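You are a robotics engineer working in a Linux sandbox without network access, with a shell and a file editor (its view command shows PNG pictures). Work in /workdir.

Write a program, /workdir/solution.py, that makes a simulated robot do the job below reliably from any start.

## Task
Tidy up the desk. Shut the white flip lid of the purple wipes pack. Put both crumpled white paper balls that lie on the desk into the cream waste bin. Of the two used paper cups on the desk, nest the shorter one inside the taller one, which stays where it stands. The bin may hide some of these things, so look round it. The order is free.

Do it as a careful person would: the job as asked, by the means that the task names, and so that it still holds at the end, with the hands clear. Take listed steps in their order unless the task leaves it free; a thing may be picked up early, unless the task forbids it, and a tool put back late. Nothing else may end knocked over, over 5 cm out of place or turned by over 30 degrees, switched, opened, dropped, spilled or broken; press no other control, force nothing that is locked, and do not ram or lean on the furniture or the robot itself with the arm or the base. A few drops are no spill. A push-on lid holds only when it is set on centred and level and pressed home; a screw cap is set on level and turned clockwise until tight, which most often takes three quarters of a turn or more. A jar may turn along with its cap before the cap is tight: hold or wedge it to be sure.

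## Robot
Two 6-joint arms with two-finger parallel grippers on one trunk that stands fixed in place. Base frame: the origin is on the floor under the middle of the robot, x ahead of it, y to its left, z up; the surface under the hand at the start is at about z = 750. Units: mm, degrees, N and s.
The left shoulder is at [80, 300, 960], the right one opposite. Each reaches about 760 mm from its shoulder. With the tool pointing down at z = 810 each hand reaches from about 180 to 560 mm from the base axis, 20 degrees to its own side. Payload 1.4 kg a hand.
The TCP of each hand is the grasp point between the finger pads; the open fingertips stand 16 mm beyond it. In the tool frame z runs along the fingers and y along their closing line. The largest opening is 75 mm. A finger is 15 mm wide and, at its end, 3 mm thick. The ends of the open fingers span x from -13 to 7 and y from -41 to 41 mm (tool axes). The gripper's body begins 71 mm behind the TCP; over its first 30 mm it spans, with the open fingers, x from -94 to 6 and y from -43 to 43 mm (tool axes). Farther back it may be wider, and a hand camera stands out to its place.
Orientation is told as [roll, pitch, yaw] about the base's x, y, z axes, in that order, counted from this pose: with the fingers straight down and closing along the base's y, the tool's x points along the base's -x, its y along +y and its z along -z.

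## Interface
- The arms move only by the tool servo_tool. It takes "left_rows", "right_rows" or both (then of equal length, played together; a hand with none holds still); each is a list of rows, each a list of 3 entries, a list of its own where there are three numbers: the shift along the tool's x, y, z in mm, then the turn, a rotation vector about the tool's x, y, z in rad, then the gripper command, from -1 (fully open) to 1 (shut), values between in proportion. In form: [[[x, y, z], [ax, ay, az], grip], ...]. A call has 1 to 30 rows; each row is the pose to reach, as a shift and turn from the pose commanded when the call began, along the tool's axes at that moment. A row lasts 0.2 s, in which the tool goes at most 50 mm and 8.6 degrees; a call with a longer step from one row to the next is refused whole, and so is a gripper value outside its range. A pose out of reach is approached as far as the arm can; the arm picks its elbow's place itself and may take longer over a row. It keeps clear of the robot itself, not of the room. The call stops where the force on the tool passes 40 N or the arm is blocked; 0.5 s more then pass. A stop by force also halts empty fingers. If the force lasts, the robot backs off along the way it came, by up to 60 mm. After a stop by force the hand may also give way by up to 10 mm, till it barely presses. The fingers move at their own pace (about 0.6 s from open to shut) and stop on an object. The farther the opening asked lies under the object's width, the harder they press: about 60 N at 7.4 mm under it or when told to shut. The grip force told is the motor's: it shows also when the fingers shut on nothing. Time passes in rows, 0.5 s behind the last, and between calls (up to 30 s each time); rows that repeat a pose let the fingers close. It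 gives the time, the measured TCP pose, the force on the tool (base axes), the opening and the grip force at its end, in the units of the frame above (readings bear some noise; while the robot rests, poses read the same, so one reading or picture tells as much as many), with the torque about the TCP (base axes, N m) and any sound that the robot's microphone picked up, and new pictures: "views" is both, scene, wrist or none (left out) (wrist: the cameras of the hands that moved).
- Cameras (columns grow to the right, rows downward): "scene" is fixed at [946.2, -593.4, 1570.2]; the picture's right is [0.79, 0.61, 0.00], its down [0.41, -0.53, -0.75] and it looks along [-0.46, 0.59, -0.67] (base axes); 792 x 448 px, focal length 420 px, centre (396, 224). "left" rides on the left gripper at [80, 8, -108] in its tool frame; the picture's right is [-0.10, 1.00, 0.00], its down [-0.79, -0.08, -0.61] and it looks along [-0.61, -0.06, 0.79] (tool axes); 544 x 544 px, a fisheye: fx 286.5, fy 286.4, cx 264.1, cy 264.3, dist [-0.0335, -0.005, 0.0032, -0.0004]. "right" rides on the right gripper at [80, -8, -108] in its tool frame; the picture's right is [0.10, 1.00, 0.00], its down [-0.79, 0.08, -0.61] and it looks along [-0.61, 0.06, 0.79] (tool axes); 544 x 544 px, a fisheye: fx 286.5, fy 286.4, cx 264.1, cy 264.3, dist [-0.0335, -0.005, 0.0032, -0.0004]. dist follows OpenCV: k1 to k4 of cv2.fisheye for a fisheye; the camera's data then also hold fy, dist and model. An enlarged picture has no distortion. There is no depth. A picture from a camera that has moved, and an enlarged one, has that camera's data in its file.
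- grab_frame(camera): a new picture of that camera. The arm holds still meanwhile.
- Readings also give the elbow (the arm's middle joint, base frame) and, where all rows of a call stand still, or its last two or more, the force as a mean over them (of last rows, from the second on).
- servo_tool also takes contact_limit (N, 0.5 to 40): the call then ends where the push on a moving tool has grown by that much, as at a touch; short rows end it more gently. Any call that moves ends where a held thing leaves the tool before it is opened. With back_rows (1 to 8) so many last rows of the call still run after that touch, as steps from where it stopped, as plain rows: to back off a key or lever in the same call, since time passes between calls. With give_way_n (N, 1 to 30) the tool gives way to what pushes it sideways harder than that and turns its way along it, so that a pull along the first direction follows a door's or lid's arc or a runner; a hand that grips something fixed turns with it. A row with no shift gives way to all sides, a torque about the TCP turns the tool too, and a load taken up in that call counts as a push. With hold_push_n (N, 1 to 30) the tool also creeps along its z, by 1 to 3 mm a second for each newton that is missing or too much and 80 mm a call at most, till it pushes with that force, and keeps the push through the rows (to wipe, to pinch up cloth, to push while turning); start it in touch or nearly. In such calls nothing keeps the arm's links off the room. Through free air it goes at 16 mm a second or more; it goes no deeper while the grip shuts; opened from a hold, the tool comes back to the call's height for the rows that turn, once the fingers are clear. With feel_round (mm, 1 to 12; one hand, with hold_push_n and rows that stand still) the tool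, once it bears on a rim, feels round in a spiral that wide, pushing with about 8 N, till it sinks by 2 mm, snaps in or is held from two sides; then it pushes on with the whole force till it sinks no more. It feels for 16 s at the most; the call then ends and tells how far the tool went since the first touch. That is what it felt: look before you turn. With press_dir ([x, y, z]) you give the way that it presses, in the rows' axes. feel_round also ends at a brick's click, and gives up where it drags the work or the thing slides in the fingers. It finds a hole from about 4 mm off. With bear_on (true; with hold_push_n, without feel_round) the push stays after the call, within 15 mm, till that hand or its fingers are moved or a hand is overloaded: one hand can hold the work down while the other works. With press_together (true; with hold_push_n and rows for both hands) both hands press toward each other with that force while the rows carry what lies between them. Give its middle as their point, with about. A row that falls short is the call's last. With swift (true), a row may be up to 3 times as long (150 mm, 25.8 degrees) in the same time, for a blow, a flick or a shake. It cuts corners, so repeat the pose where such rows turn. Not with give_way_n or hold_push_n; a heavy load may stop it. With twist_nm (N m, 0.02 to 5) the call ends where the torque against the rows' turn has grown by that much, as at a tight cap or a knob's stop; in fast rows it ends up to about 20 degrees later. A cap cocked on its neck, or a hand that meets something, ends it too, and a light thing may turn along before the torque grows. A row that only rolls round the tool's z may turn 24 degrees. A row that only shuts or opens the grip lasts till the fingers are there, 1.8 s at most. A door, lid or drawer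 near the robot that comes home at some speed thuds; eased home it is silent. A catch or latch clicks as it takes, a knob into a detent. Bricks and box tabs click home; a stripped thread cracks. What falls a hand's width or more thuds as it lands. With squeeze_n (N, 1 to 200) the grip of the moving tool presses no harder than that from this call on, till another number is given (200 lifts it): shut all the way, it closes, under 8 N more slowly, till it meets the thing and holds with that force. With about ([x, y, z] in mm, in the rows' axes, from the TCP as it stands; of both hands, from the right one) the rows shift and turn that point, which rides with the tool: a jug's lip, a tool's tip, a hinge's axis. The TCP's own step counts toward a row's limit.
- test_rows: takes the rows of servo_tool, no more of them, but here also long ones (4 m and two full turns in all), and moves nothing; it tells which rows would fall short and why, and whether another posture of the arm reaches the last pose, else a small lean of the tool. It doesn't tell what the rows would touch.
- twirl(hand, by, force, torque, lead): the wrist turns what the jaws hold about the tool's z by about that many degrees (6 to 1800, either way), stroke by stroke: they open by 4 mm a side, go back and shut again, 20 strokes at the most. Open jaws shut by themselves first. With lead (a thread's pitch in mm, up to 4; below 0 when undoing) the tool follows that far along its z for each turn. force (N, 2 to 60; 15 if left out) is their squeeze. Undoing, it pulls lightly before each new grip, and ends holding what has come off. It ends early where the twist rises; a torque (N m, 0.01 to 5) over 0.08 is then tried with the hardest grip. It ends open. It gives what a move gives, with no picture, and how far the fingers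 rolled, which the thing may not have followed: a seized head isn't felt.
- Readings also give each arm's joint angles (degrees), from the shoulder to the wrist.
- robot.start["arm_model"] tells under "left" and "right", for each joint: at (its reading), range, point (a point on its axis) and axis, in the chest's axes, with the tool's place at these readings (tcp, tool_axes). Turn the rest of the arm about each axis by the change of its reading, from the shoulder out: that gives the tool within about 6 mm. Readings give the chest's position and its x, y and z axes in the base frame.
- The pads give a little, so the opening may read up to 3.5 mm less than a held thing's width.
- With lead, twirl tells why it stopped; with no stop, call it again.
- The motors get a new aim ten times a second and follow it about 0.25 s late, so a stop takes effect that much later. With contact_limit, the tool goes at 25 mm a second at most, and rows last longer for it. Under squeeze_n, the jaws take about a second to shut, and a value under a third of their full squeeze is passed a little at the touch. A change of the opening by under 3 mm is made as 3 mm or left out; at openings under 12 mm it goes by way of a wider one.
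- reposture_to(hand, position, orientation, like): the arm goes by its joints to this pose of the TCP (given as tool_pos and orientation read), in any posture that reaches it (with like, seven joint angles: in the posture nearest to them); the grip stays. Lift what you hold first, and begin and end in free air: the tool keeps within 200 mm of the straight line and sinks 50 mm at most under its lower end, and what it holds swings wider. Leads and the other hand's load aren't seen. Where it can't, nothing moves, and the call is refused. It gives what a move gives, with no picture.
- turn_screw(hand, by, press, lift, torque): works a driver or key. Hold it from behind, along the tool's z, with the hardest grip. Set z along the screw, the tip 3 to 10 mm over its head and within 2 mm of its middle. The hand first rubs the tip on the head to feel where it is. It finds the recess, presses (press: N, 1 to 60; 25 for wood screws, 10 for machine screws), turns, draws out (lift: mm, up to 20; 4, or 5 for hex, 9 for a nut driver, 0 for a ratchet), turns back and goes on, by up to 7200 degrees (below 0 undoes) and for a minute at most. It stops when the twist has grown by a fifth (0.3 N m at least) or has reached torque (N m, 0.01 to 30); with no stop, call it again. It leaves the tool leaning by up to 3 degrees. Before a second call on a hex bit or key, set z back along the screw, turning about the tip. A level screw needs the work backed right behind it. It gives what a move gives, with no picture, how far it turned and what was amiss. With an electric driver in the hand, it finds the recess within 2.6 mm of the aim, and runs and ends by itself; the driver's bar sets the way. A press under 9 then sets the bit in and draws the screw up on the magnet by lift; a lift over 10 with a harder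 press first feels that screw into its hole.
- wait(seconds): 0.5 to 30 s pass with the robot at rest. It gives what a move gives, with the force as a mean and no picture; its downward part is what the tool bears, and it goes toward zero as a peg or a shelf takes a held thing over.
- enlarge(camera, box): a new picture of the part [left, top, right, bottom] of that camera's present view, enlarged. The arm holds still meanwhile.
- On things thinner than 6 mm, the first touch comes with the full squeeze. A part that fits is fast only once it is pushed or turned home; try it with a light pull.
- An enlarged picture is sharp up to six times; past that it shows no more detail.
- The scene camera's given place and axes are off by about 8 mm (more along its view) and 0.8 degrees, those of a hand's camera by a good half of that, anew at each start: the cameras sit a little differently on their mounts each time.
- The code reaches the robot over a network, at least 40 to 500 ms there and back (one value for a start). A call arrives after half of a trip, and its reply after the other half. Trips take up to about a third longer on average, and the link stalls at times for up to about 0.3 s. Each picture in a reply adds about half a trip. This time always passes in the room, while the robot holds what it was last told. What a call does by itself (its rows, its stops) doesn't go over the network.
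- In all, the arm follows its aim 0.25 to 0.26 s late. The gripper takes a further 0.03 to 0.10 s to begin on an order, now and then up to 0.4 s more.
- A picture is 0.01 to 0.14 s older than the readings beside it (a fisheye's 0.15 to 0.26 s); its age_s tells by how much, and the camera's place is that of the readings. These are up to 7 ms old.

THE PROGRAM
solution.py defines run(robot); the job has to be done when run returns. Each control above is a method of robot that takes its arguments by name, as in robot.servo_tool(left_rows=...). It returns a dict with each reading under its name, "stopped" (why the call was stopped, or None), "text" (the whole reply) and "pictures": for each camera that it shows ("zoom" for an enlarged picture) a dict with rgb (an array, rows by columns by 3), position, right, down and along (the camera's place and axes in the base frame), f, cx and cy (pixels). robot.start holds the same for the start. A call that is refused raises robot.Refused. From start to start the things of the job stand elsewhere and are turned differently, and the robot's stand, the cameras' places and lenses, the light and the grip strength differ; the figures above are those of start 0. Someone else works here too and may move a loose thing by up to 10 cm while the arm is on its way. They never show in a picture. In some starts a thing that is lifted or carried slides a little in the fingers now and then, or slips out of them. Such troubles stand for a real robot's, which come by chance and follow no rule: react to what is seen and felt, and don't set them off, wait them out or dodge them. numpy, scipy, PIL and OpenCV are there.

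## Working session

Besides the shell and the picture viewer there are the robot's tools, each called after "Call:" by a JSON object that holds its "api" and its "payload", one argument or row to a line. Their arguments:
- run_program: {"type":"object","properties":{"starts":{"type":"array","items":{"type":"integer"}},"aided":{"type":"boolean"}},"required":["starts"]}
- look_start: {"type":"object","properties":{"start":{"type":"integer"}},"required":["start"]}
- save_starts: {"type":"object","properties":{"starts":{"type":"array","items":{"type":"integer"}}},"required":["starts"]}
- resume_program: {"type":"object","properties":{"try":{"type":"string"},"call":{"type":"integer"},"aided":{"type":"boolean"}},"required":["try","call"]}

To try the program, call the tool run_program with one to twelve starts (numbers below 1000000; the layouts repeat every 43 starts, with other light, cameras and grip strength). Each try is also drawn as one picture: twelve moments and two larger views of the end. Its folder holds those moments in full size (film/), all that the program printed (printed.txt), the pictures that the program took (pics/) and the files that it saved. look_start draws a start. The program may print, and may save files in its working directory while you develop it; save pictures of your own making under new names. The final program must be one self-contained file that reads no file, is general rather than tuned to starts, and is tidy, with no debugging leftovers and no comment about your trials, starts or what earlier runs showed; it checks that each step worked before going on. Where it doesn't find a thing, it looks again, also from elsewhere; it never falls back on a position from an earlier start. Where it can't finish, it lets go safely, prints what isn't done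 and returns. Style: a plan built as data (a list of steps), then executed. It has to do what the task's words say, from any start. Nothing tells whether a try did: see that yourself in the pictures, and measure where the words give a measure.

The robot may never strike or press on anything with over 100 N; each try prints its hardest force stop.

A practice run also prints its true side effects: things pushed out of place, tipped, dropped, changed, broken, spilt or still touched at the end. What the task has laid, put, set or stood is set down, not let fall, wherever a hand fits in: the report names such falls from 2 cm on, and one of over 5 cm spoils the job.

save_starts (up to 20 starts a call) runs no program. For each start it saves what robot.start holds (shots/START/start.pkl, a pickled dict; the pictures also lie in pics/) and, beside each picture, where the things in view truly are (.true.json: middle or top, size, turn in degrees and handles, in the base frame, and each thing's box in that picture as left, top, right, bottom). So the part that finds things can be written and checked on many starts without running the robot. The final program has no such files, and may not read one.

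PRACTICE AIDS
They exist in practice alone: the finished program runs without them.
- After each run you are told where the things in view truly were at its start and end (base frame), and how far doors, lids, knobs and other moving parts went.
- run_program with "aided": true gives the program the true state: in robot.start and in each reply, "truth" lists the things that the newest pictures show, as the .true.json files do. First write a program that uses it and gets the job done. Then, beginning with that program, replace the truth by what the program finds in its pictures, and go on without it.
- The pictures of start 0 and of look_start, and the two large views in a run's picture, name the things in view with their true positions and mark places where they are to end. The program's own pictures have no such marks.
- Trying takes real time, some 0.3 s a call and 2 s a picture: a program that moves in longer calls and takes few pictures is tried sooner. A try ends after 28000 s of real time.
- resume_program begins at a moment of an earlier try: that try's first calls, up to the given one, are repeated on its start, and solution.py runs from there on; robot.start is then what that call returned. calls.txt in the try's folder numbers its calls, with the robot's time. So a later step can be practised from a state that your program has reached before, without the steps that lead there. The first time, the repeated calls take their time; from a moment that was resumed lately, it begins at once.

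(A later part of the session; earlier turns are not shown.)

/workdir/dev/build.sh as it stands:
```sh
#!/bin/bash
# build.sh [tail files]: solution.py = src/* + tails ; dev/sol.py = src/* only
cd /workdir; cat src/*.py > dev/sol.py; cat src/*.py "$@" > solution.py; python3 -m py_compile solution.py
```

```bash
cd /workdir; cat src/60_job.py src/65_balls.py
```

```text
# ---------------------------------------------------------------- knowing the desk

# Where a hand goes to look round: x, y to its own side, height, yaw to its own side, tilt.
LOOKOUTS = [(450, 380, 190, -25, 25), (560, 360, 190, -35, 30), (330, 340, 180, -10, 10), (330, 240, 190, -30, 10),
            (560, 330, 180, 10, 45), (640, 250, 200, -40, 50), (270, 130, 200, -35, 10), (400, 400, 220, 10, 20)]


class Desk:
    """The robot, and what it knows of the things on the desk."""

    def __init__(self, robot):
        self.arms = [Arm(robot, side) for side in ("left", "right")]
        self.scene, self.map = SceneCamera(robot), DeskMap()
        self.unlearnt = [(arm, arm.view(robot.start["pictures"][arm.side]), arm.joints) for arm in self.arms]
        self.overview = self.bin = self.short = self.tall = self.pack = None
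        self.balls, self.binned, self.tried = [], 0, []
        self.let_in = self.nested = self.clicked = self.surveyed = False
        self.searches_left = 4

    def things(self, *but):
        return [thing for thing in (self.bin, self.short, self.tall, self.pack, *self.balls) if thing and thing not in but]

    def missing(self):
        found = {"the bin": self.bin, "the short cup": self.short or self.nested, "the tall cup": self.tall,
                 "the wipes pack": self.pack, "a paper ball": len(self.balls) + self.binned >= 2}
        return [name for name, thing in found.items() if not thing]

    def room(self, arm, *but, opening=None, unknown=False):
        """The room that an arm has among the things, but for those given and the one that it holds."""
        but += tuple(self.tried[-1:] if arm.held else [])
        other = next(one for one in self.arms if one is not arm).posture()
        extra = [Ball((other.tcp + other.wrist) / 2, 150.0)] + [Level(130.0)] * unknown
        return Room(arm, self.things(*but) + extra, opening)

    def look(self, arm):
        """A view of that hand's camera, by which the arm also learns where it is."""
        view = arm.view()
        before = view.position  #D
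        learnt = arm.learn(view, self.map)
        note("look", arm.side, learnt, view.position - before, arm.error, arm.joints); keep("look", view)  #D
        return view

    def park(self, arm):
        """Draw the arm back to its own side, out of the scene camera's way."""
        if arm.opening < OPEN and self.room(arm, opening=OPEN).clearance(arm.joints) > 5:
            arm.grip(OPEN)
        place, axes = np.array([235.0, 375 * arm.outward, DESK + 200]), attitude(20 * arm.outward, 5)
        if norm(arm.posture().tcp - place) < 40:
            return
        if not self.bin:
            arm.move(arm.line(place, axes), within=10)
        else:
            self.room(arm).go(place, axes, within=10)

    def take_in(self, view):
        """Add what the view shows of the things that are still missing."""
        self.bin = self.bin or find_bin(view)
        view = view.without([thing for thing in [self.bin] if thing and view.fisheye])
        if self.let_in and not self.nested:
            self.find_stack(view)
        if not (self.nested or self.tall and self.short):
            self.sort_cups(find_cups(view, [SHORT_CUP, TALL_CUP]))
        views = [self.overview, view] if view.fisheye else [view]
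        self.pack = self.pack or find_pack([one.without(self.things()) for one in views])
        for ball in find_balls(view.without(self.things())):
            if len(self.balls) + self.binned * view.fisheye < 2:
                self.balls.append(ball)
        self.binned = min(self.binned, 2 - len(self.balls))

    def find_stack(self, view):
        for fits in find_cups(view, [SHORT_CUP, TALL_CUP, *STACKS]):
            cup, share = max(fits, key=lambda fit: fit[1])
            note("stack", cup.foot, [round(float(fit[1]), 2) for fit in fits])  #D
            if cup.cone in STACKS and share > max(0.6, fits[1][1] + 0.1) and not self.nested:
                self.tall, self.short, self.nested = cup, None, True

    def sort_cups(self, cups):
        """Tell the short cup from the tall one among fits of both kinds."""
        known = [cup for cup in (self.short, self.tall) if cup]
        cups = [fits for fits in cups if all(norm(fits[0][0].foot - cup.foot) > 50 for cup in known)][:2 - len(known)]
        note("cups", *[(f[0][0].foot, round(float(f[0][1]), 2), round(float(f[1][1]), 2)) for f in cups])  #D
        for (short, as_short), (tall, as_tall) in sorted(cups, key=lambda fits: -abs(fits[0][1] - fits[1][1])):
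            if not self.short and (self.tall or as_short > as_tall):
                self.short = short
            elif not self.tall:
                self.tall = tall

    def survey(self):
        """Find the things anew with the scene camera, and look round with the hands for those that it does not show."""
        for arm in self.arms:
            self.park(arm)
        last = copy(self)
        self.overview = self.scene.view(grid(*WORK_AREA.T, [DESK, DESK + 120]), 1.4)
        self.bin, self.short, self.balls = None, None, []
        self.tall = self.tall if self.nested else None
        self.pack = self.pack if self.clicked else None
        self.take_in(self.overview)
        keep("survey", self.overview, *self.things())  #D
        self.recall(last)
        if self.unlearnt:
            self.map.add(self.overview)
        for arm, view, joints in self.unlearnt:
            if arm.learn(view, self.map, joints):
                self.take_in(view)
        least_looks, self.unlearnt = len(self.unlearnt), []
        if not self.bin:
            raise Failed("the bin is not to be seen")
        self.searches_left -= bool(self.missing())
        for arm in self.arms:
            self.look_round(arm, least_looks)
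        self.surveyed = True
        note("survey", self.missing(), *[(type(t).__name__, t.middle) for t in self.things()])  #D

    def recall(self, last):
        """Keep the things that the scene camera does not show where they were, unless a hand has gone for them."""
        untried = last.things(*self.tried)
        for name in ("bin", "short", "tall", "pack"):
            if not getattr(self, name) and getattr(last, name) in untried:
                setattr(self, name, getattr(last, name))
        hidden = [old for old in last.balls if old in untried and all(new.gap(old.middle) > 110 for new in self.balls)]
        self.balls += hidden[:2 - self.binned - len(self.balls)]

    def find_again(self, arm, vessel):
        """A standing vessel near its last place, as the scene camera or the hand's camera shows it."""
        around = np.concatenate([vessel.outline() + shift for shift in grid([-110, 110], [-110, 110], [0])])
        for view in filter(None, [self.scene.view(around, 1.4), arm.view()]):
            view = view.without([arm.load] if arm.load else [])
            guesses = [vessel] + [guess for guess in rim_candidates(view, vessel.cone, 5) if norm(guess.foot - vessel.foot) < 140]
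            found, share = max((fit_standing(view, guess, 16) for guess in guesses), key=lambda fit: fit[1])
            note("again", vessel.cone.height, found.foot, found.foot - vessel.foot, share); keep("again", view, found)  #D
            if share > (0.4 if vessel.cone is BIN else 0.65):
                return found
        raise Failed("the bin or the tall cup is no longer to be seen")

    def look_round(self, arm, least):
        for x, y, height, yaw, tilt in LOOKOUTS:
            if least <= 0 and (self.searches_left < 0 or not self.missing()):
                break
            room = self.room(arm, unknown=bool(self.missing()))
            place, axes = np.array([x, y * arm.outward, DESK + height]), attitude(yaw * arm.outward, tilt)
            if room.rate(axes[None], place)[0] > 25 and room.route(place, axes) is not None:
                room.go(place, axes, within=10)
                view = arm.view()
                if arm.learn(view, self.map):
                    least -= 1
                    if self.missing():
                        self.take_in(view)
                keep("round", view, *self.things())  #D
        self.park(arm)


# ---------------------------------------------------------------- binning the balls

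Grip = namedtuple("Grip", "score room arm thing axes depth")
Stroke = namedtuple("Stroke", "score room arm thing axes start end")
BALL_SQUEEZE = 9.0
RUN_UP = 62.0
STROKE, STROKE_LIFT = 70.0, 32.0
AMPLE_ROOM = 12


def comfort(room):
    """What so much room is worth: the first millimetres count most."""
    return np.interp(room, [-1000, 13, 25], [-1000, 13, 17])


def best_grip(grips, least_room, what):
    grips = [grip for grip in grips if grip.room >= least_room]
    if not grips:
        raise Failed(f"there is too little room at {what}")
    return max(grips, key=lambda grip: grip.score)


def ball_grip(ball, axes, depth):
    """The TCP that puts the pads that far past the ball's middle."""
    return ball.middle + 5 * UP + depth * axes[..., 2]


def ball_grips(desk, arm, ball, shift=0.0):
    """Grips on the ball, or on it as it would lie after a shift."""
    yaw, tilt, roll = grid(span(90, 9), np.arange(5, 75, 4), span(60, 15)).T
    axes = attitude(yaw, tilt, roll)
    for depth in (0, -7, -14):
        grip = ball_grip(ball, axes, depth) + shift
        rating = desk.room(arm, ball, opening=OPEN).rate(axes, grip, grip - RUN_UP * axes[..., 2])
        awry = 0.03 * np.abs(yaw - bearing(ball.middle - arm.base)) + 0.06 * tilt + 12 * np.abs(axes[:, 2, 1])
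        score = comfort(rating) + 0.5 * depth - awry - 10 * sum(norm(old.middle - ball.middle) < 50 for old in desk.tried)
        best = score.argmax()
        note("ball grip", arm.side, ball.middle, depth, yaw[best], tilt[best], roll[best], rating[best]) if rating[best] > 0 else 0  #D
        yield Grip(score[best], rating[best], arm, ball, axes[best], depth)


def pick_ball(desk, grip):
    arm, axes = grip.arm, grip.axes
    arm.grip(OPEN)
    desk.room(arm).go(ball_grip(grip.thing, axes, grip.depth - RUN_UP), axes)
    view = desk.look(arm)
    ball = sight_ball(view, grip.thing)
    keep("ball", view, ball or grip.thing)  #D
    if not ball:
        raise Failed("a paper ball is not where it was")
    places = [ball_grip(ball, axes, grip.depth - short) for short in (RUN_UP - 15, 0)]
    room = desk.room(arm, grip.thing).rate(axes[None], *places)[0]
    note("seen", ball.middle - grip.thing.middle, room)  #D
    if room < min(grip.room - 6, 4) or norm(ball.middle - grip.thing.middle) > 15:
        desk.balls[desk.balls.index(grip.thing)] = ball
        raise Failed("a paper ball has moved")
    for place in places:
        arm.move(arm.line(place, axes), pace=9, within=2.5)
    keep("at", arm.view(), ball)  #D
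    arm.grip(0, rows=8, squeeze_n=BALL_SQUEEZE)
    note("gripped", arm.width)  #D
    arm.load = ball
    arm.move(arm.line(places[-1] - RUN_UP * axes[:, 2]), pace=10, within=8)
    keep("lifted", arm.view(), arm.load)  #D
    check_hold(arm)


def check_hold(arm):
    arm.grip(0, rows=2)
    if arm.width < 6:
        arm.held = None
        raise Failed(f"the {arm.side} fingers are empty")


def plan_drop(desk, arm):
    """TCP places over the bin and in its mouth, and the tool's axes."""
    yaw, tilt, aside, sunk = grid(span(90, 10), np.arange(5, 65, 5), [0, 25, 50], [-10, 10, 30]).T
    axes, toward = attitude(yaw, tilt), bearing(desk.bin.foot - arm.base)
    inside = desk.bin.foot - aside[:, None] * heading(toward) + (BIN.height - sunk)[:, None] * UP
    above = inside + (sunk + 65)[:, None] * UP
    rating = desk.room(arm, opening=OPEN).rate(axes, inside, above)
    best = np.argmax(np.minimum(rating, 28) + 0.12 * sunk - 0.1 * aside - 0.1 * tilt - 0.03 * np.abs(yaw - toward))
    note("drop", yaw[best], tilt[best], aside[best], sunk[best], rating[best])  #D
    if rating[best] < 10:
        raise Failed("the bin is out of reach")
    return above[best], inside[best], axes[best]


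def drop_ball(desk, arm):
    for _ in range(3):
        above, inside, axes = plan_drop(desk, arm)
        desk.room(arm).go(above, axes, within=8)
        planned, desk.bin = desk.bin, desk.find_again(arm, desk.bin)
        if norm(desk.bin.foot - planned.foot) < 10:
            break
    else:
        raise Failed("the bin does not stay in its place")
    check_hold(arm)
    arm.move(arm.line(inside, axes), pace=12, within=8)
    arm.held = None
    arm.grip(OPEN, rows=6)
    keep("dropped", arm.view(), desk.bin)  #D
    desk.binned += 1
    arm.move(arm.line(above, axes), within=10)


def ball_touch(ball, axes):
    """The TCP that lays the fingertips on the ball's top, denting it a little."""
    return ball.middle + 13 * UP - axes @ FINGERTIP


def ball_strokes(desk, arm, ball):
    """Strokes of the shut fingers over the ball that roll it toward a place with room for a grip."""
    yaw, tilt, roll = grid(span(48, 3), np.arange(45, 85, 3), span(90, 15)).T
    room = desk.room(arm, ball, opening=0)
    for way in heading(span(80, 20) + bearing(arm.base - ball.middle)):
        for length in (40, 80, 120):
            if min(thing.gap(ball.middle + length * way) for thing in desk.things(ball)) < ball.radius + 12:
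                break
            then = next(ball_grips(desk, arm, ball, length * way)).room
            for late in (0, 9) if then >= AMPLE_ROOM else ():
                axes = attitude(yaw, tilt, roll)
                start, end = ball_touch(ball, axes) + late * way, ball_touch(ball, axes) + STROKE * way
                rating = room.rate(axes, start, start + STROKE_LIFT * UP, (start + end) / 2, end)
                best = np.argmax(comfort(rating) - 2 * np.abs(axes[:, 2, 1]))
                note("stroke", bearing(way), length, late, rating[best], then, yaw[best], tilt[best], roll[best])  #D
                score = comfort(rating[best]) + comfort(then) - 0.05 * length - 0.2 * late
                yield Stroke(score, rating[best], arm, ball, axes[best], start[best], end[best])


def roll_ball(desk, stroke):
    arm, axes, desk.surveyed = stroke.arm, stroke.axes, False
    note("roll", stroke.end - stroke.start, stroke.room)  #D
    desk.tried.append(stroke.thing)
    arm.grip(0, rows=6, squeeze_n=15)
    desk.room(arm).go(stroke.start + STROKE_LIFT * UP, axes)
    desk.look(arm)
    for place, within in ((stroke.start + STROKE_LIFT * UP, 2.5), (stroke.start, 2.5), (stroke.end, 8), (stroke.end + 45 * UP, 8)):
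        arm.move(arm.line(place, axes), pace=6, within=within)
        keep("roll", arm.view(), stroke.thing) if place is stroke.start else 0  #D


def for_each_ball(desk, ways):
    return [way for ball in desk.balls for arm in desk.arms for way in ways(desk, arm, ball)]


def free_ball(desk, least_room):
    """Where the fingers cannot get round a ball, roll it into the open, stroke by stroke."""
    for _ in range(7):
        if any(grip.room >= AMPLE_ROOM for grip in for_each_ball(desk, ball_grips)):
            return
        strokes = [stroke for stroke in for_each_ball(desk, ball_strokes) if stroke.room >= least_room]
        if not strokes:
            return
        roll_ball(desk, max(strokes, key=lambda stroke: stroke.score))
        desk.survey()


def bin_ball(desk, least_room):
    if desk.nested or least_room < AMPLE_ROOM:  # else the short cup, which is still to go, may be all that is in the way
        free_ball(desk, least_room)
    if not desk.balls:
        raise Failed("a paper ball is not to be found")
    grip = best_grip(for_each_ball(desk, ball_grips), least_room, "a paper ball")
    with handling(desk, grip, ball_grip(grip.thing, grip.axes, grip.depth), -RUN_UP * grip.axes[:, 2]):
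        pick_ball(desk, grip)
        drop_ball(desk, grip.arm)
    desk.balls.remove(grip.thing)


@contextmanager
def handling(desk, grip, place, lift):
    """If the step fails with its thing still in the hand, set that down where it was taken, or else where it is."""
    arm, desk.surveyed = grip.arm, False
    desk.tried.append(grip.thing)
    try:
        yield
    except Failed as trouble:
        note("trouble", trouble)  #D
        if arm.held:
            check_hold(arm)
            try:
                desk.room(arm).go(place + lift, grip.axes)
            except Failed:
                place = np.r_[arm.posture().tcp[:2], place[2]]
            arm.play(arm.line(place), pace=5, contact_limit=20)
            let_go(arm, grip.axes[:, 2] if isinstance(arm.held, Ball) else heading(bearing(grip.axes[:, 2])))
        raise


def let_go(arm, approach):
    """Open the fingers, and draw them back the way they came."""
    arm.held = None
    arm.grip(OPEN, rows=6)
    arm.move(arm.line(arm.posture().tcp - 55 * approach), pace=6, within=8)
```

```bash
cd /workdir; cat src/70_cups.py src/75_lid.py
```

```text
# ---------------------------------------------------------------- nesting the cups

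CUP_SQUEEZE = 3.5
SEAT = 12.0  # how high the fingertips are over the tall cup's rim when they let go
HOVER = 20.0  # how high the short cup's foot is over that rim before it goes in


def cup_grip(cup, axes, depth):
    """The TCP that puts the fingertips just past the cup's axis, that far under its rim."""
    return cup.foot + UP * (cup.cone.height - depth) + heading(bearing(axes[..., 2])) - axes @ FINGERTIP


def rate_placing(room, axes, place, hover):
    """For each tool attitude, the room at the tall cup, and the twist about that cup that suits the hover over it.

    place gives the TCP for tool attitudes and a height of the fingertips over the rim."""
    seat, twists = place(axes, SEAT), span(8, 4)
    seated = room.rate(axes, seat, seat - 55 * heading(bearing(axes[..., 2])))
    hovering = np.array([room.rate(twisted, place(twisted, hover)) for twisted in rot(2, twists)[:, None] @ axes])
    choice = np.argmax(comfort(hovering) - 0.3 * np.abs(twists)[:, None], 0)
    return np.minimum(seated, hovering[choice, np.arange(len(axes))]), twists[choice]


def cup_grips(desk, arm):
    """Grips on the short cup from the side, so tilted that the hand also reaches the tall cup with it."""
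    yaws, tilts = span(85, 2.5), np.arange(46, 89, 2)
    yaw, tilt = grid(yaws, tilts).T
    axes, back = attitude(yaw, tilt), heading(yaw)
    placing, _ = rate_placing(desk.room(arm, desk.short, desk.tall, opening=OPEN), axes,
                              lambda turned, height: cup_grip(desk.tall, turned, -height), SEAT + 70)
    placing = placing.reshape(len(yaws), -1).max(0)
    lean = np.abs(tilts - tilts[:, None])
    choice = np.argmax(comfort(placing) - np.where(lean > 14, np.inf, 0.7 * lean), 1)
    placing, lean = np.tile(placing[choice], len(yaws)), np.tile(np.abs(tilts - tilts[choice]), len(yaws))
    for depth in (38, 33, 28, 22):
        grip = cup_grip(desk.short, axes, depth)
        picking = desk.room(arm, desk.short, opening=OPEN).rate(axes, grip, grip - 65 * back, grip + UP * 40)
        room = np.minimum(picking, placing)
        awry = 0.7 * lean + 0.03 * np.abs(yaw - bearing(desk.short.foot - arm.base)) + 0.06 * np.abs(tilt - 66)
        score = comfort(room) + 0.1 * np.minimum(picking, 30) + 0.2 * depth - awry
        best = score.argmax()
        note("nest plan", arm.side, depth, yaw[best], tilt[best], lean[best], picking[best], placing[best]) if room[best] > 0 else 0  #D
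        yield Grip(score[best], room[best], arm, desk.short, axes[best], depth)


def sight_cup(view, cup, doubt):
    """A standing cup as a hand's camera shows it from near by; None where it is no longer there."""
    rough, _ = fit_vessel(view, cup, [doubt, doubt, 4, 0, 0])
    seen, share = fit_vessel(view, rough, [4, 4, 4, 1, 1], search=False)
    keep("cup", view, seen); note("cup", cup.cone.height, seen.foot, seen.middle - cup.middle, turn_of(seen.lean), share)  #D
    return Vessel(cup.cone, seen.middle - UP * cup.cone.height / 2) if share > 0.62 else None


def sight_held(arm):
    """See how the cup sits in the fingers, which squeeze it to an oval."""
    check_hold(arm)
    view, cup = arm.view(), arm.load
    guesses = [Vessel(cup.cone, cup.foot, cup.lean, (1 + squash / 2.5, 1 - squash, 1)) for squash in (0.04, 0.07, 0.1, 0.13, 0.16)]
    seen, share = max((fit_vessel(view, guess, [6, 1.5, 12, 2, 8]) for guess in guesses), key=lambda fit: fit[1])
    keep("held", view, seen); note("held", seen.oval[1], (seen.middle - cup.middle) @ cup.lean, turn_of(cup.lean.T @ seen.lean), share, arm.width)  #D
    if share > 0.6:
        arm.load = seen


def pick_cup(desk, grip):
    arm, axes, cup = grip.arm, grip.axes, grip.thing
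    yaw = bearing(axes[:, 2])
    arm.grip(OPEN)
    desk.room(arm).go(cup_grip(cup, axes, grip.depth - 5) - 65 * heading(yaw), axes)
    desk.look(arm)
    for short, doubt in ((36, 14), (14, 6), (0, 5)):
        cup = sight_cup(arm.view(), cup, doubt)
        if not cup:
            raise Failed("the short cup is not where it was")
        arm.move(arm.line(cup_grip(cup, axes, grip.depth) - short * heading(yaw), axes), pace=7, within=2.5)
    cup = sight_cup(arm.view(), cup, 5) or cup
    off = (cup_grip(cup, axes, grip.depth) - arm.posture().tcp) @ rot(2, yaw)
    note("off", off)  #D
    arm.grip(0, rows=8, squeeze_n=CUP_SQUEEZE)
    arm.load = Vessel(cup.cone, cup.foot - off[1] * heading(yaw + 90), rot(2, yaw))
    arm.move(arm.line(arm.posture().tcp + UP * 30), pace=8, within=8)
    sight_held(arm)


def over_tall(tall, held, axes, height):
    """The TCP that puts the held cup on the tall one's axis, with the fingertips that high over its rim."""
    tip, inside = axes @ FINGERTIP, axes @ held.place(UP * 20)
    return np.concatenate([tall.foot[:2] - inside[..., :2], tall.foot[2] + tall.cone.height + height - tip[..., 2:]], -1)


def hanging(held):
    """How far the held cup's foot is under the fingertips."""
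    return held.local(FINGERTIP)[2]


def plan_hover(desk, arm):
    """Tool axes with which the held cup hangs upright, or nearly, over the tall one and can go down into it."""
    upright = turn(np.degrees(np.cross(arm.load.lean[:, 2], UP))) @ arm.posture().axes
    yaw, lean = grid(span(85, 2.5), span(14, 1)).T
    axes = rot(2, yaw) @ rot(1, lean) @ rot(2, -bearing(upright[:, 2])) @ upright
    rating, twist = rate_placing(desk.room(arm, desk.tall, opening=OPEN), axes,
                                 partial(over_tall, desk.tall, arm.held), hanging(arm.held) + HOVER)
    awry = 0.7 * np.abs(lean) + 0.1 * np.abs(twist) + 0.03 * np.abs(yaw - bearing(desk.tall.foot - arm.base))
    best = np.argmax(comfort(rating) - awry)
    note("placing", yaw[best], lean[best], twist[best], rating[best], hanging(arm.held))  #D
    if rating[best] < -3:
        raise Failed("the tall cup is out of reach")
    return rot(2, twist[best]) @ axes[best]


def hover_cup(desk, arm):
    """Bring the held cup over the tall one.  Gives that as the hand sees it, and the tool's axes."""
    for _ in range(4):
        axes, before = plan_hover(desk, arm), arm.held
        desk.room(arm).go(over_tall(desk.tall, arm.held, axes, hanging(arm.held) + HOVER), axes, within=6)
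        sight_held(arm)
        tall = sight_cup(arm.view().without([arm.load]), desk.tall, 16)
        if not tall:
            desk.tall = desk.find_again(arm, desk.tall)
        elif norm(turn_of(before.lean.T @ arm.held.lean)) < 4:
            return tall, axes
    raise Failed("the cups do not keep their places")


def sink_cup(desk, arm, tall, axes):
    """Lower the held cup into the tall one, with a look before each stage, and let go."""
    room, twists, foot = desk.room(arm, desk.tall, opening=OPEN), span(10, 1), hanging(arm.held)
    for height, within in ((foot + 6, 3.5), (foot - 12, 3.5), ((foot - 12 + SEAT) / 2, 3.5), (SEAT, 2)):
        twisted = rot(2, twists) @ axes
        rating = room.rate(twisted, over_tall(tall, arm.held, twisted, height))
        axes = twisted[np.argmax(comfort(rating) - 0.3 * np.abs(twists))]
        arm.move(arm.line(over_tall(tall, arm.held, axes, height), axes), pace=5, within=within)
        tall = sight_cup(arm.view().without([arm.load]), tall, 6) or tall
        note("  over", arm.posture().tcp - over_tall(tall, arm.held, axes, height), bearing(axes[:, 2]), rating.max())  #D
    let_go(arm, heading(bearing(axes[:, 2])))
    return tall


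def nest_cups(desk, least_room):
    if not (desk.short and desk.tall):
        raise Failed("a cup is not to be found")
    grip = best_grip([grip for arm in desk.arms for grip in cup_grips(desk, arm)], least_room, "the cups")
    with handling(desk, grip, cup_grip(grip.thing, grip.axes, grip.depth), 30 * UP):
        pick_cup(desk, grip)
        tall = sink_cup(desk, grip.arm, *hover_cup(desk, grip.arm))
    desk.short, desk.tall, desk.let_in = None, Vessel(STACKS[-1], tall.foot), True
    keep("stack", grip.arm.view(), desk.tall)  #D
    desk.survey()
    if not desk.nested:
        raise Failed("the short cup does not sit in the tall one")


# ---------------------------------------------------------------- shutting the lid

# The way of the fingertips, from the hinge: across the pack and up.  It starts behind the lid and ends on it.
LID_SWEEP = np.array([[0, 46, 47], [0, -4, 42], [0, -36, 34], [0, -43, 14], [0, -43, 3]], float)
LID_PRESSES = (14, 26, 40, 55, 70, 85)  # how far the hand is aimed into the lid, in turn, till the catch clicks


def lid_sweep(pack, axes):
    return [pack.place(Pack.HINGE + point) - axes @ [3, 0, 16] for point in LID_SWEEP]


def lid_grips(desk, arm):
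    pack = desk.pack
    yaw, tilt = grid(span(60, 5), np.arange(10, 60, 2.5)).T
    axes = attitude(yaw, tilt)
    sweep = lid_sweep(pack, axes)
    rating = desk.room(arm, pack, opening=0).rate(axes, *sweep, sweep[-1] - 30 * UP, sweep[-1] + 50 * UP)
    rating = np.minimum(rating, desk.room(arm, opening=0).rate(axes, sweep[0], lid_lookout(pack, axes)))
    score = np.minimum(rating, 25) - 0.1 * tilt - 6 * np.abs(np.sin(np.radians(yaw - pack.yaw)))
    best = score.argmax()
    note("lid", arm.side, yaw[best], tilt[best], rating[best]) if rating[best] > 0 else 0  #D
    yield Grip(score[best], rating[best], arm, pack, axes[best], 0)


def lid_lookout(pack, axes):
    return lid_sweep(pack, axes)[0] + 55 * heading(pack.yaw + 90) - 25 * axes[..., 2]


def press_lid(arm, touch, axes):
    """Press straight down on the lid, ever harder, till its catch clicks.  The soft arm gives way up and ahead."""
    give = UP + 0.5 * axes[:, 2] * [1, 1, 0]
    for depth in LID_PRESSES:
        aim = touch - depth * give
        reply = arm.play([arm.solve(aim, axes)[0]], pace=3, contact_limit=25)
        note("press", depth, give, arm.posture().tcp - touch, reply[arm.side + "_force"], reply["stopped"], "click" in reply["text"])  #D
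        if "click" in reply["text"]:
            return True
        lag = arm.posture().tcp - aim
        give = np.r_[(lag[:2] / max(lag[2], depth)).clip(-0.7, 0.7), 1]
    return False


def shut_lid(desk, least_room):
    if not desk.pack:
        raise Failed("the wipes pack is not to be found")
    grip = best_grip([grip for arm in desk.arms for grip in lid_grips(desk, arm)], least_room, "the wipes pack")
    arm, axes, pack, desk.surveyed = grip.arm, grip.axes, grip.thing, False
    desk.tried.append(pack)
    arm.grip(0, rows=6, squeeze_n=15)
    desk.room(arm).go(lid_lookout(pack, axes), axes)
    view = desk.look(arm)
    pack = sight_pack(view, pack)
    keep("lid", view, pack)  #D
    if not pack:
        raise Failed("the wipes pack is not where it was")
    *swing, touch = lid_sweep(pack, axes)
    for place in swing:
        arm.move(arm.line(place, axes), pace=8, within=5)
    desk.pack = Pack(pack.foot, pack.yaw, lid_open=False)
    keep("lid", arm.view(), pack)  #D
    desk.clicked = press_lid(arm, touch, axes)
    arm.move(arm.line(touch + 50 * UP, axes), pace=10, within=10)
    keep("lid", arm.view(), pack)  #D
    if not desk.clicked:
        raise Failed("the lid's catch did not click")
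```

```bash
cd /workdir; bash dev/build.sh
```

```text
(no output)
```

Call:
{"api": "run_program", "payload": {
  "starts": [9,23,24,25,26,27,28,29],
  "aided": true
}}

```text
start 9: the program ran to its end; ended at 473 s after 253 calls; force stops 0; side effects: none; picture: runs/035_start9/film.png
truly, at the start (base frame, mm): wipes lid middle [710.0, 204.0, 845.0], turned to 100.0 degrees (shut 0.0, open 150.0); paper ball middle [772.0, -298.0, 773.0]; waste bin middle [503.0, -56.0, 878.0], turned 67.0 degrees; paper ball middle [537.0, 205.0, 768.0]; used paper cup middle [535.0, -347.0, 799.0], turned -23.0 degrees; tall used paper cup middle [687.0, -276.0, 808.0], turned 22.0 degrees; wet wipe middle [710.0, 170.0, 799.0], its own corners [[642.0, 132.0, 798.0], [643.0, 203.0, 802.0], [778.0, 203.0, 802.0], [777.0, 132.0, 798.0]], 36% lying open; wet wipes pack middle [710.0, 170.0, 781.0], turned -90.0 degrees
truly, at the end (base frame, mm): wipes lid middle [710.0, 169.0, 816.0], turned to -0.0 degrees (shut 0.0, open 150.0); paper ball middle [485.0, -106.0, 783.0]; waste bin middle [503.0, -56.0, 878.0], turned 67.0 degrees; used paper cup middle [687.0, -276.0, 848.0], turned -18.0 degrees; tall used paper cup middle [687.0, -276.0, 808.0], turned 21.0 degrees
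truly, parts that move: wipes lid turns from 0 (shut) to 150 (open) degrees: 100 at the start, -0 to 100 on the way, -0 at the end; small notebook cover turns from 0 (shut) to 175 (open) degrees: -0 at the start, -0 to -0 on the way, -0 at the end; earbud case lid turns from 0 (shut) to 105 (open) degrees: -0 at the start, -0 to -0 on the way, -0 at the end; forward arrow key slides from 0 (shut) to 1 (open) mm: -0 at the start, -0 to -0 on the way, -0 at the end; ctrl key slides from 0 (shut) to 1 (open) mm: -0 at the start, -0 to -0 on the way, -0 at the end; fn key slides from 0 (shut) to 1 (open) mm: -0 at the start, -0 to -0 on the way, -0 at the end; click pad slides from 0 (shut) to 1 (open) mm: -0 at the start, -0 to -0 on the way, -0 at the end; lock key slides from 0 (shut) to 1 (open) mm: -0 at the start, -0 to -0 on the way, -0 at the end
Could not put the other paper ball into the bin this time: there is too little room at a paper ball.
The desk is tidy.

start 23: the program ran to its end; ended at 220 s after 145 calls; force stops 0; side effects: none; picture: runs/035_start23/film.png
truly, at the start (base frame, mm): wipes lid middle [660.0, 204.0, 845.0], turned to 100.0 degrees (shut 0.0, open 150.0); paper ball middle [722.0, -298.0, 773.0]; waste bin middle [443.0, -32.0, 878.0], turned -84.0 degrees; paper ball middle [487.0, 205.0, 768.0]; used paper cup middle [410.0, -358.0, 799.0], turned -84.0 degrees; tall used paper cup middle [672.0, -202.0, 808.0], turned 63.0 degrees; wet wipe middle [660.0, 170.0, 799.0], its own corners [[592.0, 132.0, 798.0], [593.0, 203.0, 802.0], [728.0, 203.0, 802.0], [727.0, 132.0, 798.0]], 36% lying open; binned tissue middle [436.0, -17.0, 765.0], its own corners [[391.0, 14.0, 795.0], [363.0, -78.0, 760.0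], [481.0, -33.0, 786.0], [498.0, 42.0, 754.0]], 72% lying open; wet wipes pack middle [660.0, 170.0, 781.0], turned -90.0 degrees; charging plug middle [665.0, -469.0, 754.0], turned 90.0 degrees
truly, at the end (base frame, mm): wipes lid middle [666.0, 167.0, 816.0], turned to -0.0 degrees (shut 0.0, open 150.0); paper ball middle [396.0, -59.0, 783.0]; waste bin middle [443.0, -32.0, 878.0], turned -84.0 degrees; used paper cup middle [672.0, -202.0, 847.0], turned -110.0 degrees; tall used paper cup middle [672.0, -202.0, 808.0], turned 63.0 degrees; binned tissue middle [440.0, -21.0, 762.0], its own corners [[393.0, 9.0, 794.0], [363.0, -80.0, 767.0], [492.0, -51.0, 795.0], [497.0, 43.0, 755.0]], 78% lying open
truly, parts that move: wipes lid turns from 0 (shut) to 150 (open) degrees: 100 at the start, -0 to 100 on the way, -0 at the end; small notebook cover turns from 0 (shut) to 175 (open) degrees: -0 at the start, -0 to -0 on the way, -0 at the end; earbud case lid turns from 0 (shut) to 105 (open) degrees: -0 at the start, -0 to -0 on the way, -0 at the end; ctrl key slides from 0 (shut) to 1 (open) mm: -0 at the start, -0 to -0 on the way, -0 at the end; fn key slides from 0 (shut) to 1 (open) mm: -0 at the start, -0 to -0 on the way, -0 at the end; second shift key slides from 0 (shut) to 1 (open) mm: -0 at the start, -0 to -0 on the way, -0 at the end; click pad slides from 0 (shut) to 1 (open) mm: -0 at the start, -0 to -0 on the way, -0 at the end; enter key slides from 0 (shut) to 1 (open) mm: -0 at the start, -0 to -0 on the way, -0 at the end
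The desk is tidy.

start 24: the program ran to its end; ended at 210 s after 147 calls; force stops 0; side effects: none; picture: runs/035_start24/film.png
truly, at the start (base frame, mm): wipes lid middle [610.0, 204.0, 845.0], turned to 100.0 degrees (shut 0.0, open 150.0); paper ball middle [672.0, -298.0, 773.0]; waste bin middle [483.0, -31.0, 878.0], turned -173.0 degrees; paper ball middle [437.0, 205.0, 768.0]; used paper cup middle [389.0, -223.0, 799.0], turned 104.0 degrees; tall used paper cup middle [670.0, -200.0, 808.0], turned -90.0 degrees; wet wipe middle [610.0, 170.0, 799.0], its own corners [[542.0, 132.0, 798.0], [543.0, 203.0, 802.0], [678.0, 203.0, 802.0], [677.0, 132.0, 798.0]], 36% lying open; wet wipes pack middle [610.0, 170.0, 781.0], turned -90.0 degrees; discarded note middle [454.0, -59.0, 754.0], its own corners [[463.0, -6.0, 754.0], [401.0, -50.0, 754.0], [445.0, -112.0, 754.0], [507.0, -68.0, 754.0]], 100% lying open; charging plug middle [615.0, -469.0, 754.0], turned 90.0 degrees; binned tissue middle [498.0, -24.0, 765.0], its own corners [[527.0, 21.0, 795.0], [435.0, 48.0, 760.0], [484.0, -69.0, 786.0], [559.0, -84.0, 754.0]], 72% lying open; bottle cap middle [805.0, -387.0, 940.0], turned -90.0 degrees; small notebook cover middle [813.0, 333.0, 754.0], turned to -0.0 degrees (shut 0.0, open 175.0); small notebook middle [813.0, 333.0, 752.0], turned 39.0 degrees; earbud case lid middle [814.0, 180.0, 771.0], turned to -0.0 degrees (shut 0.0, open 105.0)
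truly, at the end (base frame, mm): wipes lid middle [610.0, 169.0, 816.0], turned to -0.0 degrees (shut 0.0, open 150.0); paper ball middle [421.0, -27.0, 778.0]; waste bin middle [483.0, -31.0, 878.0], turned -173.0 degrees; used paper cup middle [670.0, -200.0, 843.0], turned 67.0 degrees; tall used paper cup middle [670.0, -200.0, 808.0], turned -91.0 degrees; charging plug middle [615.0, -469.0, 754.0], turned 90.0 degrees
truly, parts that move: wipes lid turns from 0 (shut) to 150 (open) degrees: 100 at the start, -0 to 100 on the way, -0 at the end; small notebook cover turns from 0 (shut) to 175 (open) degrees: -0 at the start, -0 to -0 on the way, -0 at the end; earbud case lid turns from 0 (shut) to 105 (open) degrees: -0 at the start, -0 to -0 on the way, -0 at the end; ctrl key slides from 0 (shut) to 1 (open) mm: -0 at the start, -0 to -0 on the way, -0 at the end; fn key slides from 0 (shut) to 1 (open) mm: -0 at the start, -0 to -0 on the way, -0 at the end; shift key slides from 0 (shut) to 1 (open) mm: -0 at the start, -0 to -0 on the way, -0 at the end; forward arrow key slides from 0 (shut) to 1 (open) mm: -0 at the start, -0 to -0 on the way, -0 at the end; down arrow key slides from 0 (shut) to 1 (open) mm: -0 at the start, -0 to -0 on the way, -0 at the end
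The desk is tidy.

start 25: the program ran to its end; ended at 205 s after 147 calls; force stops 0; side effects: none; picture: runs/035_start25/film.png
truly, at the start (base frame, mm): wipes lid middle [660.0, 254.0, 845.0], turned to 100.0 degrees (shut 0.0, open 150.0); paper ball middle [722.0, -248.0, 773.0]; waste bin middle [444.0, 18.0, 878.0], turned 3.0 degrees; paper ball middle [487.0, 255.0, 768.0]; used paper cup middle [543.0, -285.0, 799.0], turned -108.0 degrees; tall used paper cup middle [671.0, -51.0, 808.0], turned -36.0 degrees; wet wipe middle [660.0, 220.0, 799.0], its own corners [[592.0, 182.0, 798.0], [593.0, 253.0, 802.0], [728.0, 253.0, 802.0], [727.0, 182.0, 798.0]], 36% lying open; wet wipes pack middle [660.0, 220.0, 781.0], turned -90.0 degrees; binned tissue middle [429.0, 12.0, 765.0], its own corners [[396.0, -31.0, 795.0], [487.0, -64.0, 759.0], [446.0, 56.0, 786.0], [372.0, 76.0, 754.0]], 71% lying open; charging plug middle [665.0, -419.0, 754.0], turned 90.0 degrees
truly, at the end (base frame, mm): wipes lid middle [662.0, 219.0, 816.0], turned to -0.0 degrees (shut 0.0, open 150.0); waste bin middle [444.0, 18.0, 878.0], turned 3.0 degrees; used paper cup middle [667.0, -54.0, 843.0], turned -68.0 degrees; tall used paper cup middle [667.0, -53.0, 808.0], turned -46.0 degrees; binned tissue middle [434.0, 12.0, 761.0], its own corners [[399.0, -33.0, 796.0], [488.0, -64.0, 763.0], [508.0, 85.0, 775.0], [372.0, 76.0, 754.0]], 81% lying open
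truly, parts that move: wipes lid turns from 0 (shut) to 150 (open) degrees: 100 at the start, -0 to 100 on the way, -0 at the end; small notebook cover turns from 0 (shut) to 175 (open) degrees: -0 at the start, -0 to -0 on the way, -0 at the end; earbud case lid turns from 0 (shut) to 105 (open) degrees: -0 at the start, -0 to -0 on the way, -0 at the end; ctrl key slides from 0 (shut) to 1 (open) mm: -0 at the start, -0 to -0 on the way, -0 at the end; fn key slides from 0 (shut) to 1 (open) mm: -0 at the start, -0 to -0 on the way, -0 at the end; shift key slides from 0 (shut) to 1 (open) mm: -0 at the start, -0 to -0 on the way, -0 at the end; forward arrow key slides from 0 (shut) to 1 (open) mm: -0 at the start, -0 to -0 on the way, -0 at the end; down arrow key slides from 0 (shut) to 1 (open) mm: -0 at the start, -0 to -0 on the way, -0 at the end
The desk is tidy.

start 26: the program ran to its end; ended at 238 s after 146 calls; force stops 0; side effects: none; picture: runs/035_start26/film.png
truly, at the start (base frame, mm): wipes lid middle [660.0, 204.0, 845.0], turned to 100.0 degrees (shut 0.0, open 150.0); paper ball middle [722.0, -298.0, 773.0]; waste bin middle [464.0, -60.0, 878.0], turned -162.0 degrees; paper ball middle [487.0, 205.0, 768.0]; used paper cup middle [496.0, -407.0, 799.0], turned 36.0 degrees; tall used paper cup middle [704.0, -175.0, 808.0], turned 59.0 degrees; wet wipe middle [660.0, 170.0, 799.0], its own corners [[592.0, 132.0, 798.0], [593.0, 203.0, 802.0], [728.0, 203.0, 802.0], [727.0, 132.0, 798.0]], 36% lying open; wet wipes pack middle [660.0, 170.0, 781.0], turned -90.0 degrees; charging plug middle [665.0, -469.0, 754.0], turned 90.0 degrees
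truly, at the end (base frame, mm): wipes lid middle [664.0, 168.0, 816.0], turned to -0.0 degrees (shut 0.0, open 150.0); waste bin middle [464.0, -60.0, 878.0], turned -162.0 degrees; used paper cup middle [703.0, -176.0, 847.0], turned 75.0 degrees; tall used paper cup middle [703.0, -176.0, 808.0], turned 57.0 degrees
truly, parts that move: wipes lid turns from 0 (shut) to 150 (open) degrees: 100 at the start, -0 to 100 on the way, -0 at the end; small notebook cover turns from 0 (shut) to 175 (open) degrees: -0 at the start, -0 to -0 on the way, -0 at the end; earbud case lid turns from 0 (shut) to 105 (open) degrees: -0 at the start, -0 to -0 on the way, -0 at the end; ctrl key slides from 0 (shut) to 1 (open) mm: -0 at the start, -0 to -0 on the way, -0 at the end; fn key slides from 0 (shut) to 1 (open) mm: -0 at the start, -0 to -0 on the way, -0 at the end; shift key slides from 0 (shut) to 1 (open) mm: -0 at the start, -0 to -0 on the way, -0 at the end; lock key slides from 0 (shut) to 1 (open) mm: -0 at the start, -0 to -0 on the way, -0 at the end; forward arrow key slides from 0 (shut) to 1 (open) mm: -0 at the start, -0 to -0 on the way, -0 at the end
The desk is tidy.

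start 27: the program ran to its end; ended at 238 s after 153 calls; force stops 0; side effects: none; picture: runs/035_start27/film.png
truly, at the start (base frame, mm): wipes lid middle [610.0, 204.0, 845.0], turned to 100.0 degrees (shut 0.0, open 150.0); paper ball middle [672.0, -298.0, 773.0]; waste bin middle [444.0, -42.0, 878.0], turned -95.0 degrees; paper ball middle [437.0, 205.0, 768.0]; used paper cup middle [359.0, -340.0, 799.0], turned -137.0 degrees; tall used paper cup middle [631.0, -98.0, 808.0], turned -76.0 degrees; wet wipe middle [610.0, 170.0, 799.0], its own corners [[542.0, 132.0, 798.0], [543.0, 203.0, 802.0], [678.0, 203.0, 802.0], [677.0, 132.0, 798.0]], 36% lying open; wet wipes pack middle [610.0, 170.0, 781.0], turned -90.0 degrees; binned tissue middle [440.0, -26.0, 765.0], its own corners [[402.0, 12.0, 795.0], [357.0, -73.0, 760.0], [481.0, -49.0, 786.0], [512.0, 21.0, 754.0]], 72% lying open; drinking bottle middle [805.0, -385.0, 845.0], turned -90.0 degrees; bottle cap middle [805.0, -387.0, 940.0], turned -90.0 degrees; small notebook cover middle [813.0, 333.0, 754.0], turned to -0.0 degrees (shut 0.0, open 175.0); small notebook middle [813.0, 333.0, 752.0], turned 39.0 degrees; earbud case lid middle [814.0, 180.0, 771.0], turned to -0.0 degrees (shut 0.0, open 105.0)
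truly, at the end (base frame, mm): wipes lid middle [610.0, 169.0, 816.0], turned to -0.0 degrees (shut 0.0, open 150.0); waste bin middle [444.0, -42.0, 878.0], turned -95.0 degrees; paper ball middle [466.0, 3.0, 779.0]; used paper cup middle [631.0, -98.0, 843.0], turned -8.0 degrees; tall used paper cup middle [631.0, -98.0, 808.0], turned -75.0 degrees; charging plug middle [615.0, -469.0, 754.0], turned 90.0 degrees; binned tissue middle [441.0, -28.0, 762.0], its own corners [[402.0, 10.0, 794.0], [356.0, -70.0, 764.0], [481.0, -58.0, 789.0], [511.0, 22.0, 755.0]], 75% lying open
truly, parts that move: wipes lid turns from 0 (shut) to 150 (open) degrees: 100 at the start, -0 to 100 on the way, -0 at the end; small notebook cover turns from 0 (shut) to 175 (open) degrees: -0 at the start, -0 to -0 on the way, -0 at the end; earbud case lid turns from 0 (shut) to 105 (open) degrees: -0 at the start, -0 to -0 on the way, -0 at the end; ctrl key slides from 0 (shut) to 1 (open) mm: -0 at the start, -0 to -0 on the way, -0 at the end; fn key slides from 0 (shut) to 1 (open) mm: -0 at the start, -0 to -0 on the way, -0 at the end; shift key slides from 0 (shut) to 1 (open) mm: -0 at the start, -0 to -0 on the way, -0 at the end; caps key slides from 0 (shut) to 1 (open) mm: -0 at the start, -0 to -0 on the way, -0 at the end; forward arrow key slides from 0 (shut) to 1 (open) mm: -0 at the start, -0 to -0 on the way, -0 at the end
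Could not nest the short cup in the tall one this time: the right arm was held up: it lags behind.
The desk is tidy.

start 28: the program ran to its end; ended at 240 s after 176 calls; force stops 0; side effects: none; picture: runs/035_start28/film.png
truly, at the start (base frame, mm): wipes lid middle [660.0, 204.0, 845.0], turned to 100.0 degrees (shut 0.0, open 150.0); paper ball middle [722.0, -298.0, 773.0]; waste bin middle [515.0, -24.0, 878.0], turned -88.0 degrees; paper ball middle [487.0, 205.0, 768.0]; used paper cup middle [543.0, -283.0, 799.0], turned -99.0 degrees; tall used paper cup middle [705.0, -106.0, 808.0], turned 163.0 degrees; wet wipe middle [660.0, 170.0, 799.0], its own corners [[592.0, 132.0, 798.0], [593.0, 203.0, 802.0], [728.0, 203.0, 802.0], [727.0, 132.0, 798.0]], 36% lying open; wet wipes pack middle [660.0, 170.0, 781.0], turned -90.0 degrees
truly, at the end (base frame, mm): wipes lid middle [664.0, 168.0, 816.0], turned to -0.0 degrees (shut 0.0, open 150.0); waste bin middle [515.0, -24.0, 878.0], turned -88.0 degrees; used paper cup middle [705.0, -109.0, 843.0], turned -38.0 degrees; tall used paper cup middle [705.0, -109.0, 808.0], turned 164.0 degrees
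truly, parts that move: wipes lid turns from 0 (shut) to 150 (open) degrees: 100 at the start, -0 to 100 on the way, -0 at the end; small notebook cover turns from 0 (shut) to 175 (open) degrees: -0 at the start, -0 to -0 on the way, -0 at the end; earbud case lid turns from 0 (shut) to 105 (open) degrees: -0 at the start, -0 to -0 on the way, -0 at the end; forward arrow key slides from 0 (shut) to 1 (open) mm: -0 at the start, -0 to -0 on the way, -0 at the end; down arrow key slides from 0 (shut) to 1 (open) mm: -0 at the start, -0 to -0 on the way, -0 at the end; end key slides from 0 (shut) to 1 (open) mm: -0 at the start, -0 to -0 on the way, -0 at the end; up arrow key slides from 0 (shut) to 1 (open) mm: -0 at the start, -0 to -0 on the way, -0 at the end; second shift key slides from 0 (shut) to 1 (open) mm: -0 at the start, -0 to -0 on the way, -0 at the end
Could not put the other paper ball into the bin this time: a paper ball has moved.
The desk is tidy.

start 29: the program ran to its end; ended at 261 s after 157 calls; force stops 0; side effects: none; picture: runs/035_start29/film.png
truly, at the start (base frame, mm): wipes lid middle [660.0, 204.0, 845.0], turned to 100.0 degrees (shut 0.0, open 150.0); paper ball middle [722.0, -298.0, 773.0]; waste bin middle [490.0, -75.0, 878.0], turned 4.0 degrees; paper ball middle [487.0, 205.0, 768.0]; used paper cup middle [402.0, -307.0, 799.0], turned -93.0 degrees; tall used paper cup middle [825.0, -272.0, 808.0], turned -113.0 degrees; wet wipe middle [660.0, 170.0, 799.0], its own corners [[592.0, 132.0, 798.0], [593.0, 203.0, 802.0], [728.0, 203.0, 802.0], [727.0, 132.0, 798.0]], 36% lying open; wet wipes pack middle [660.0, 170.0, 781.0], turned -90.0 degrees; charging plug middle [665.0, -469.0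, 754.0], turned 90.0 degrees
truly, at the end (base frame, mm): wipes lid middle [663.0, 168.0, 816.0], turned to -0.0 degrees (shut 0.0, open 150.0); waste bin middle [490.0, -75.0, 878.0], turned 4.0 degrees; used paper cup middle [826.0, -272.0, 843.0], turned -134.0 degrees; tall used paper cup middle [826.0, -272.0, 808.0], turned -112.0 degrees
truly, parts that move: wipes lid turns from 0 (shut) to 150 (open) degrees: 100 at the start, -0 to 100 on the way, -0 at the end; small notebook cover turns from 0 (shut) to 175 (open) degrees: -0 at the start, -0 to -0 on the way, -0 at the end; earbud case lid turns from 0 (shut) to 105 (open) degrees: -0 at the start, -0 to -0 on the way, -0 at the end; forward arrow key slides from 0 (shut) to 1 (open) mm: -0 at the start, -0 to -0 on the way, -0 at the end; down arrow key slides from 0 (shut) to 1 (open) mm: -0 at the start, -0 to -0 on the way, -0 at the end; end key slides from 0 (shut) to 1 (open) mm: -0 at the start, -0 to -0 on the way, -0 at the end; up arrow key slides from 0 (shut) to 1 (open) mm: -0 at the start, -0 to -0 on the way, -0 at the end; page down key slides from 0 (shut) to 1 (open) mm: -0 at the start, -0 to -0 on the way, -0 at the end
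The desk is tidy.
```

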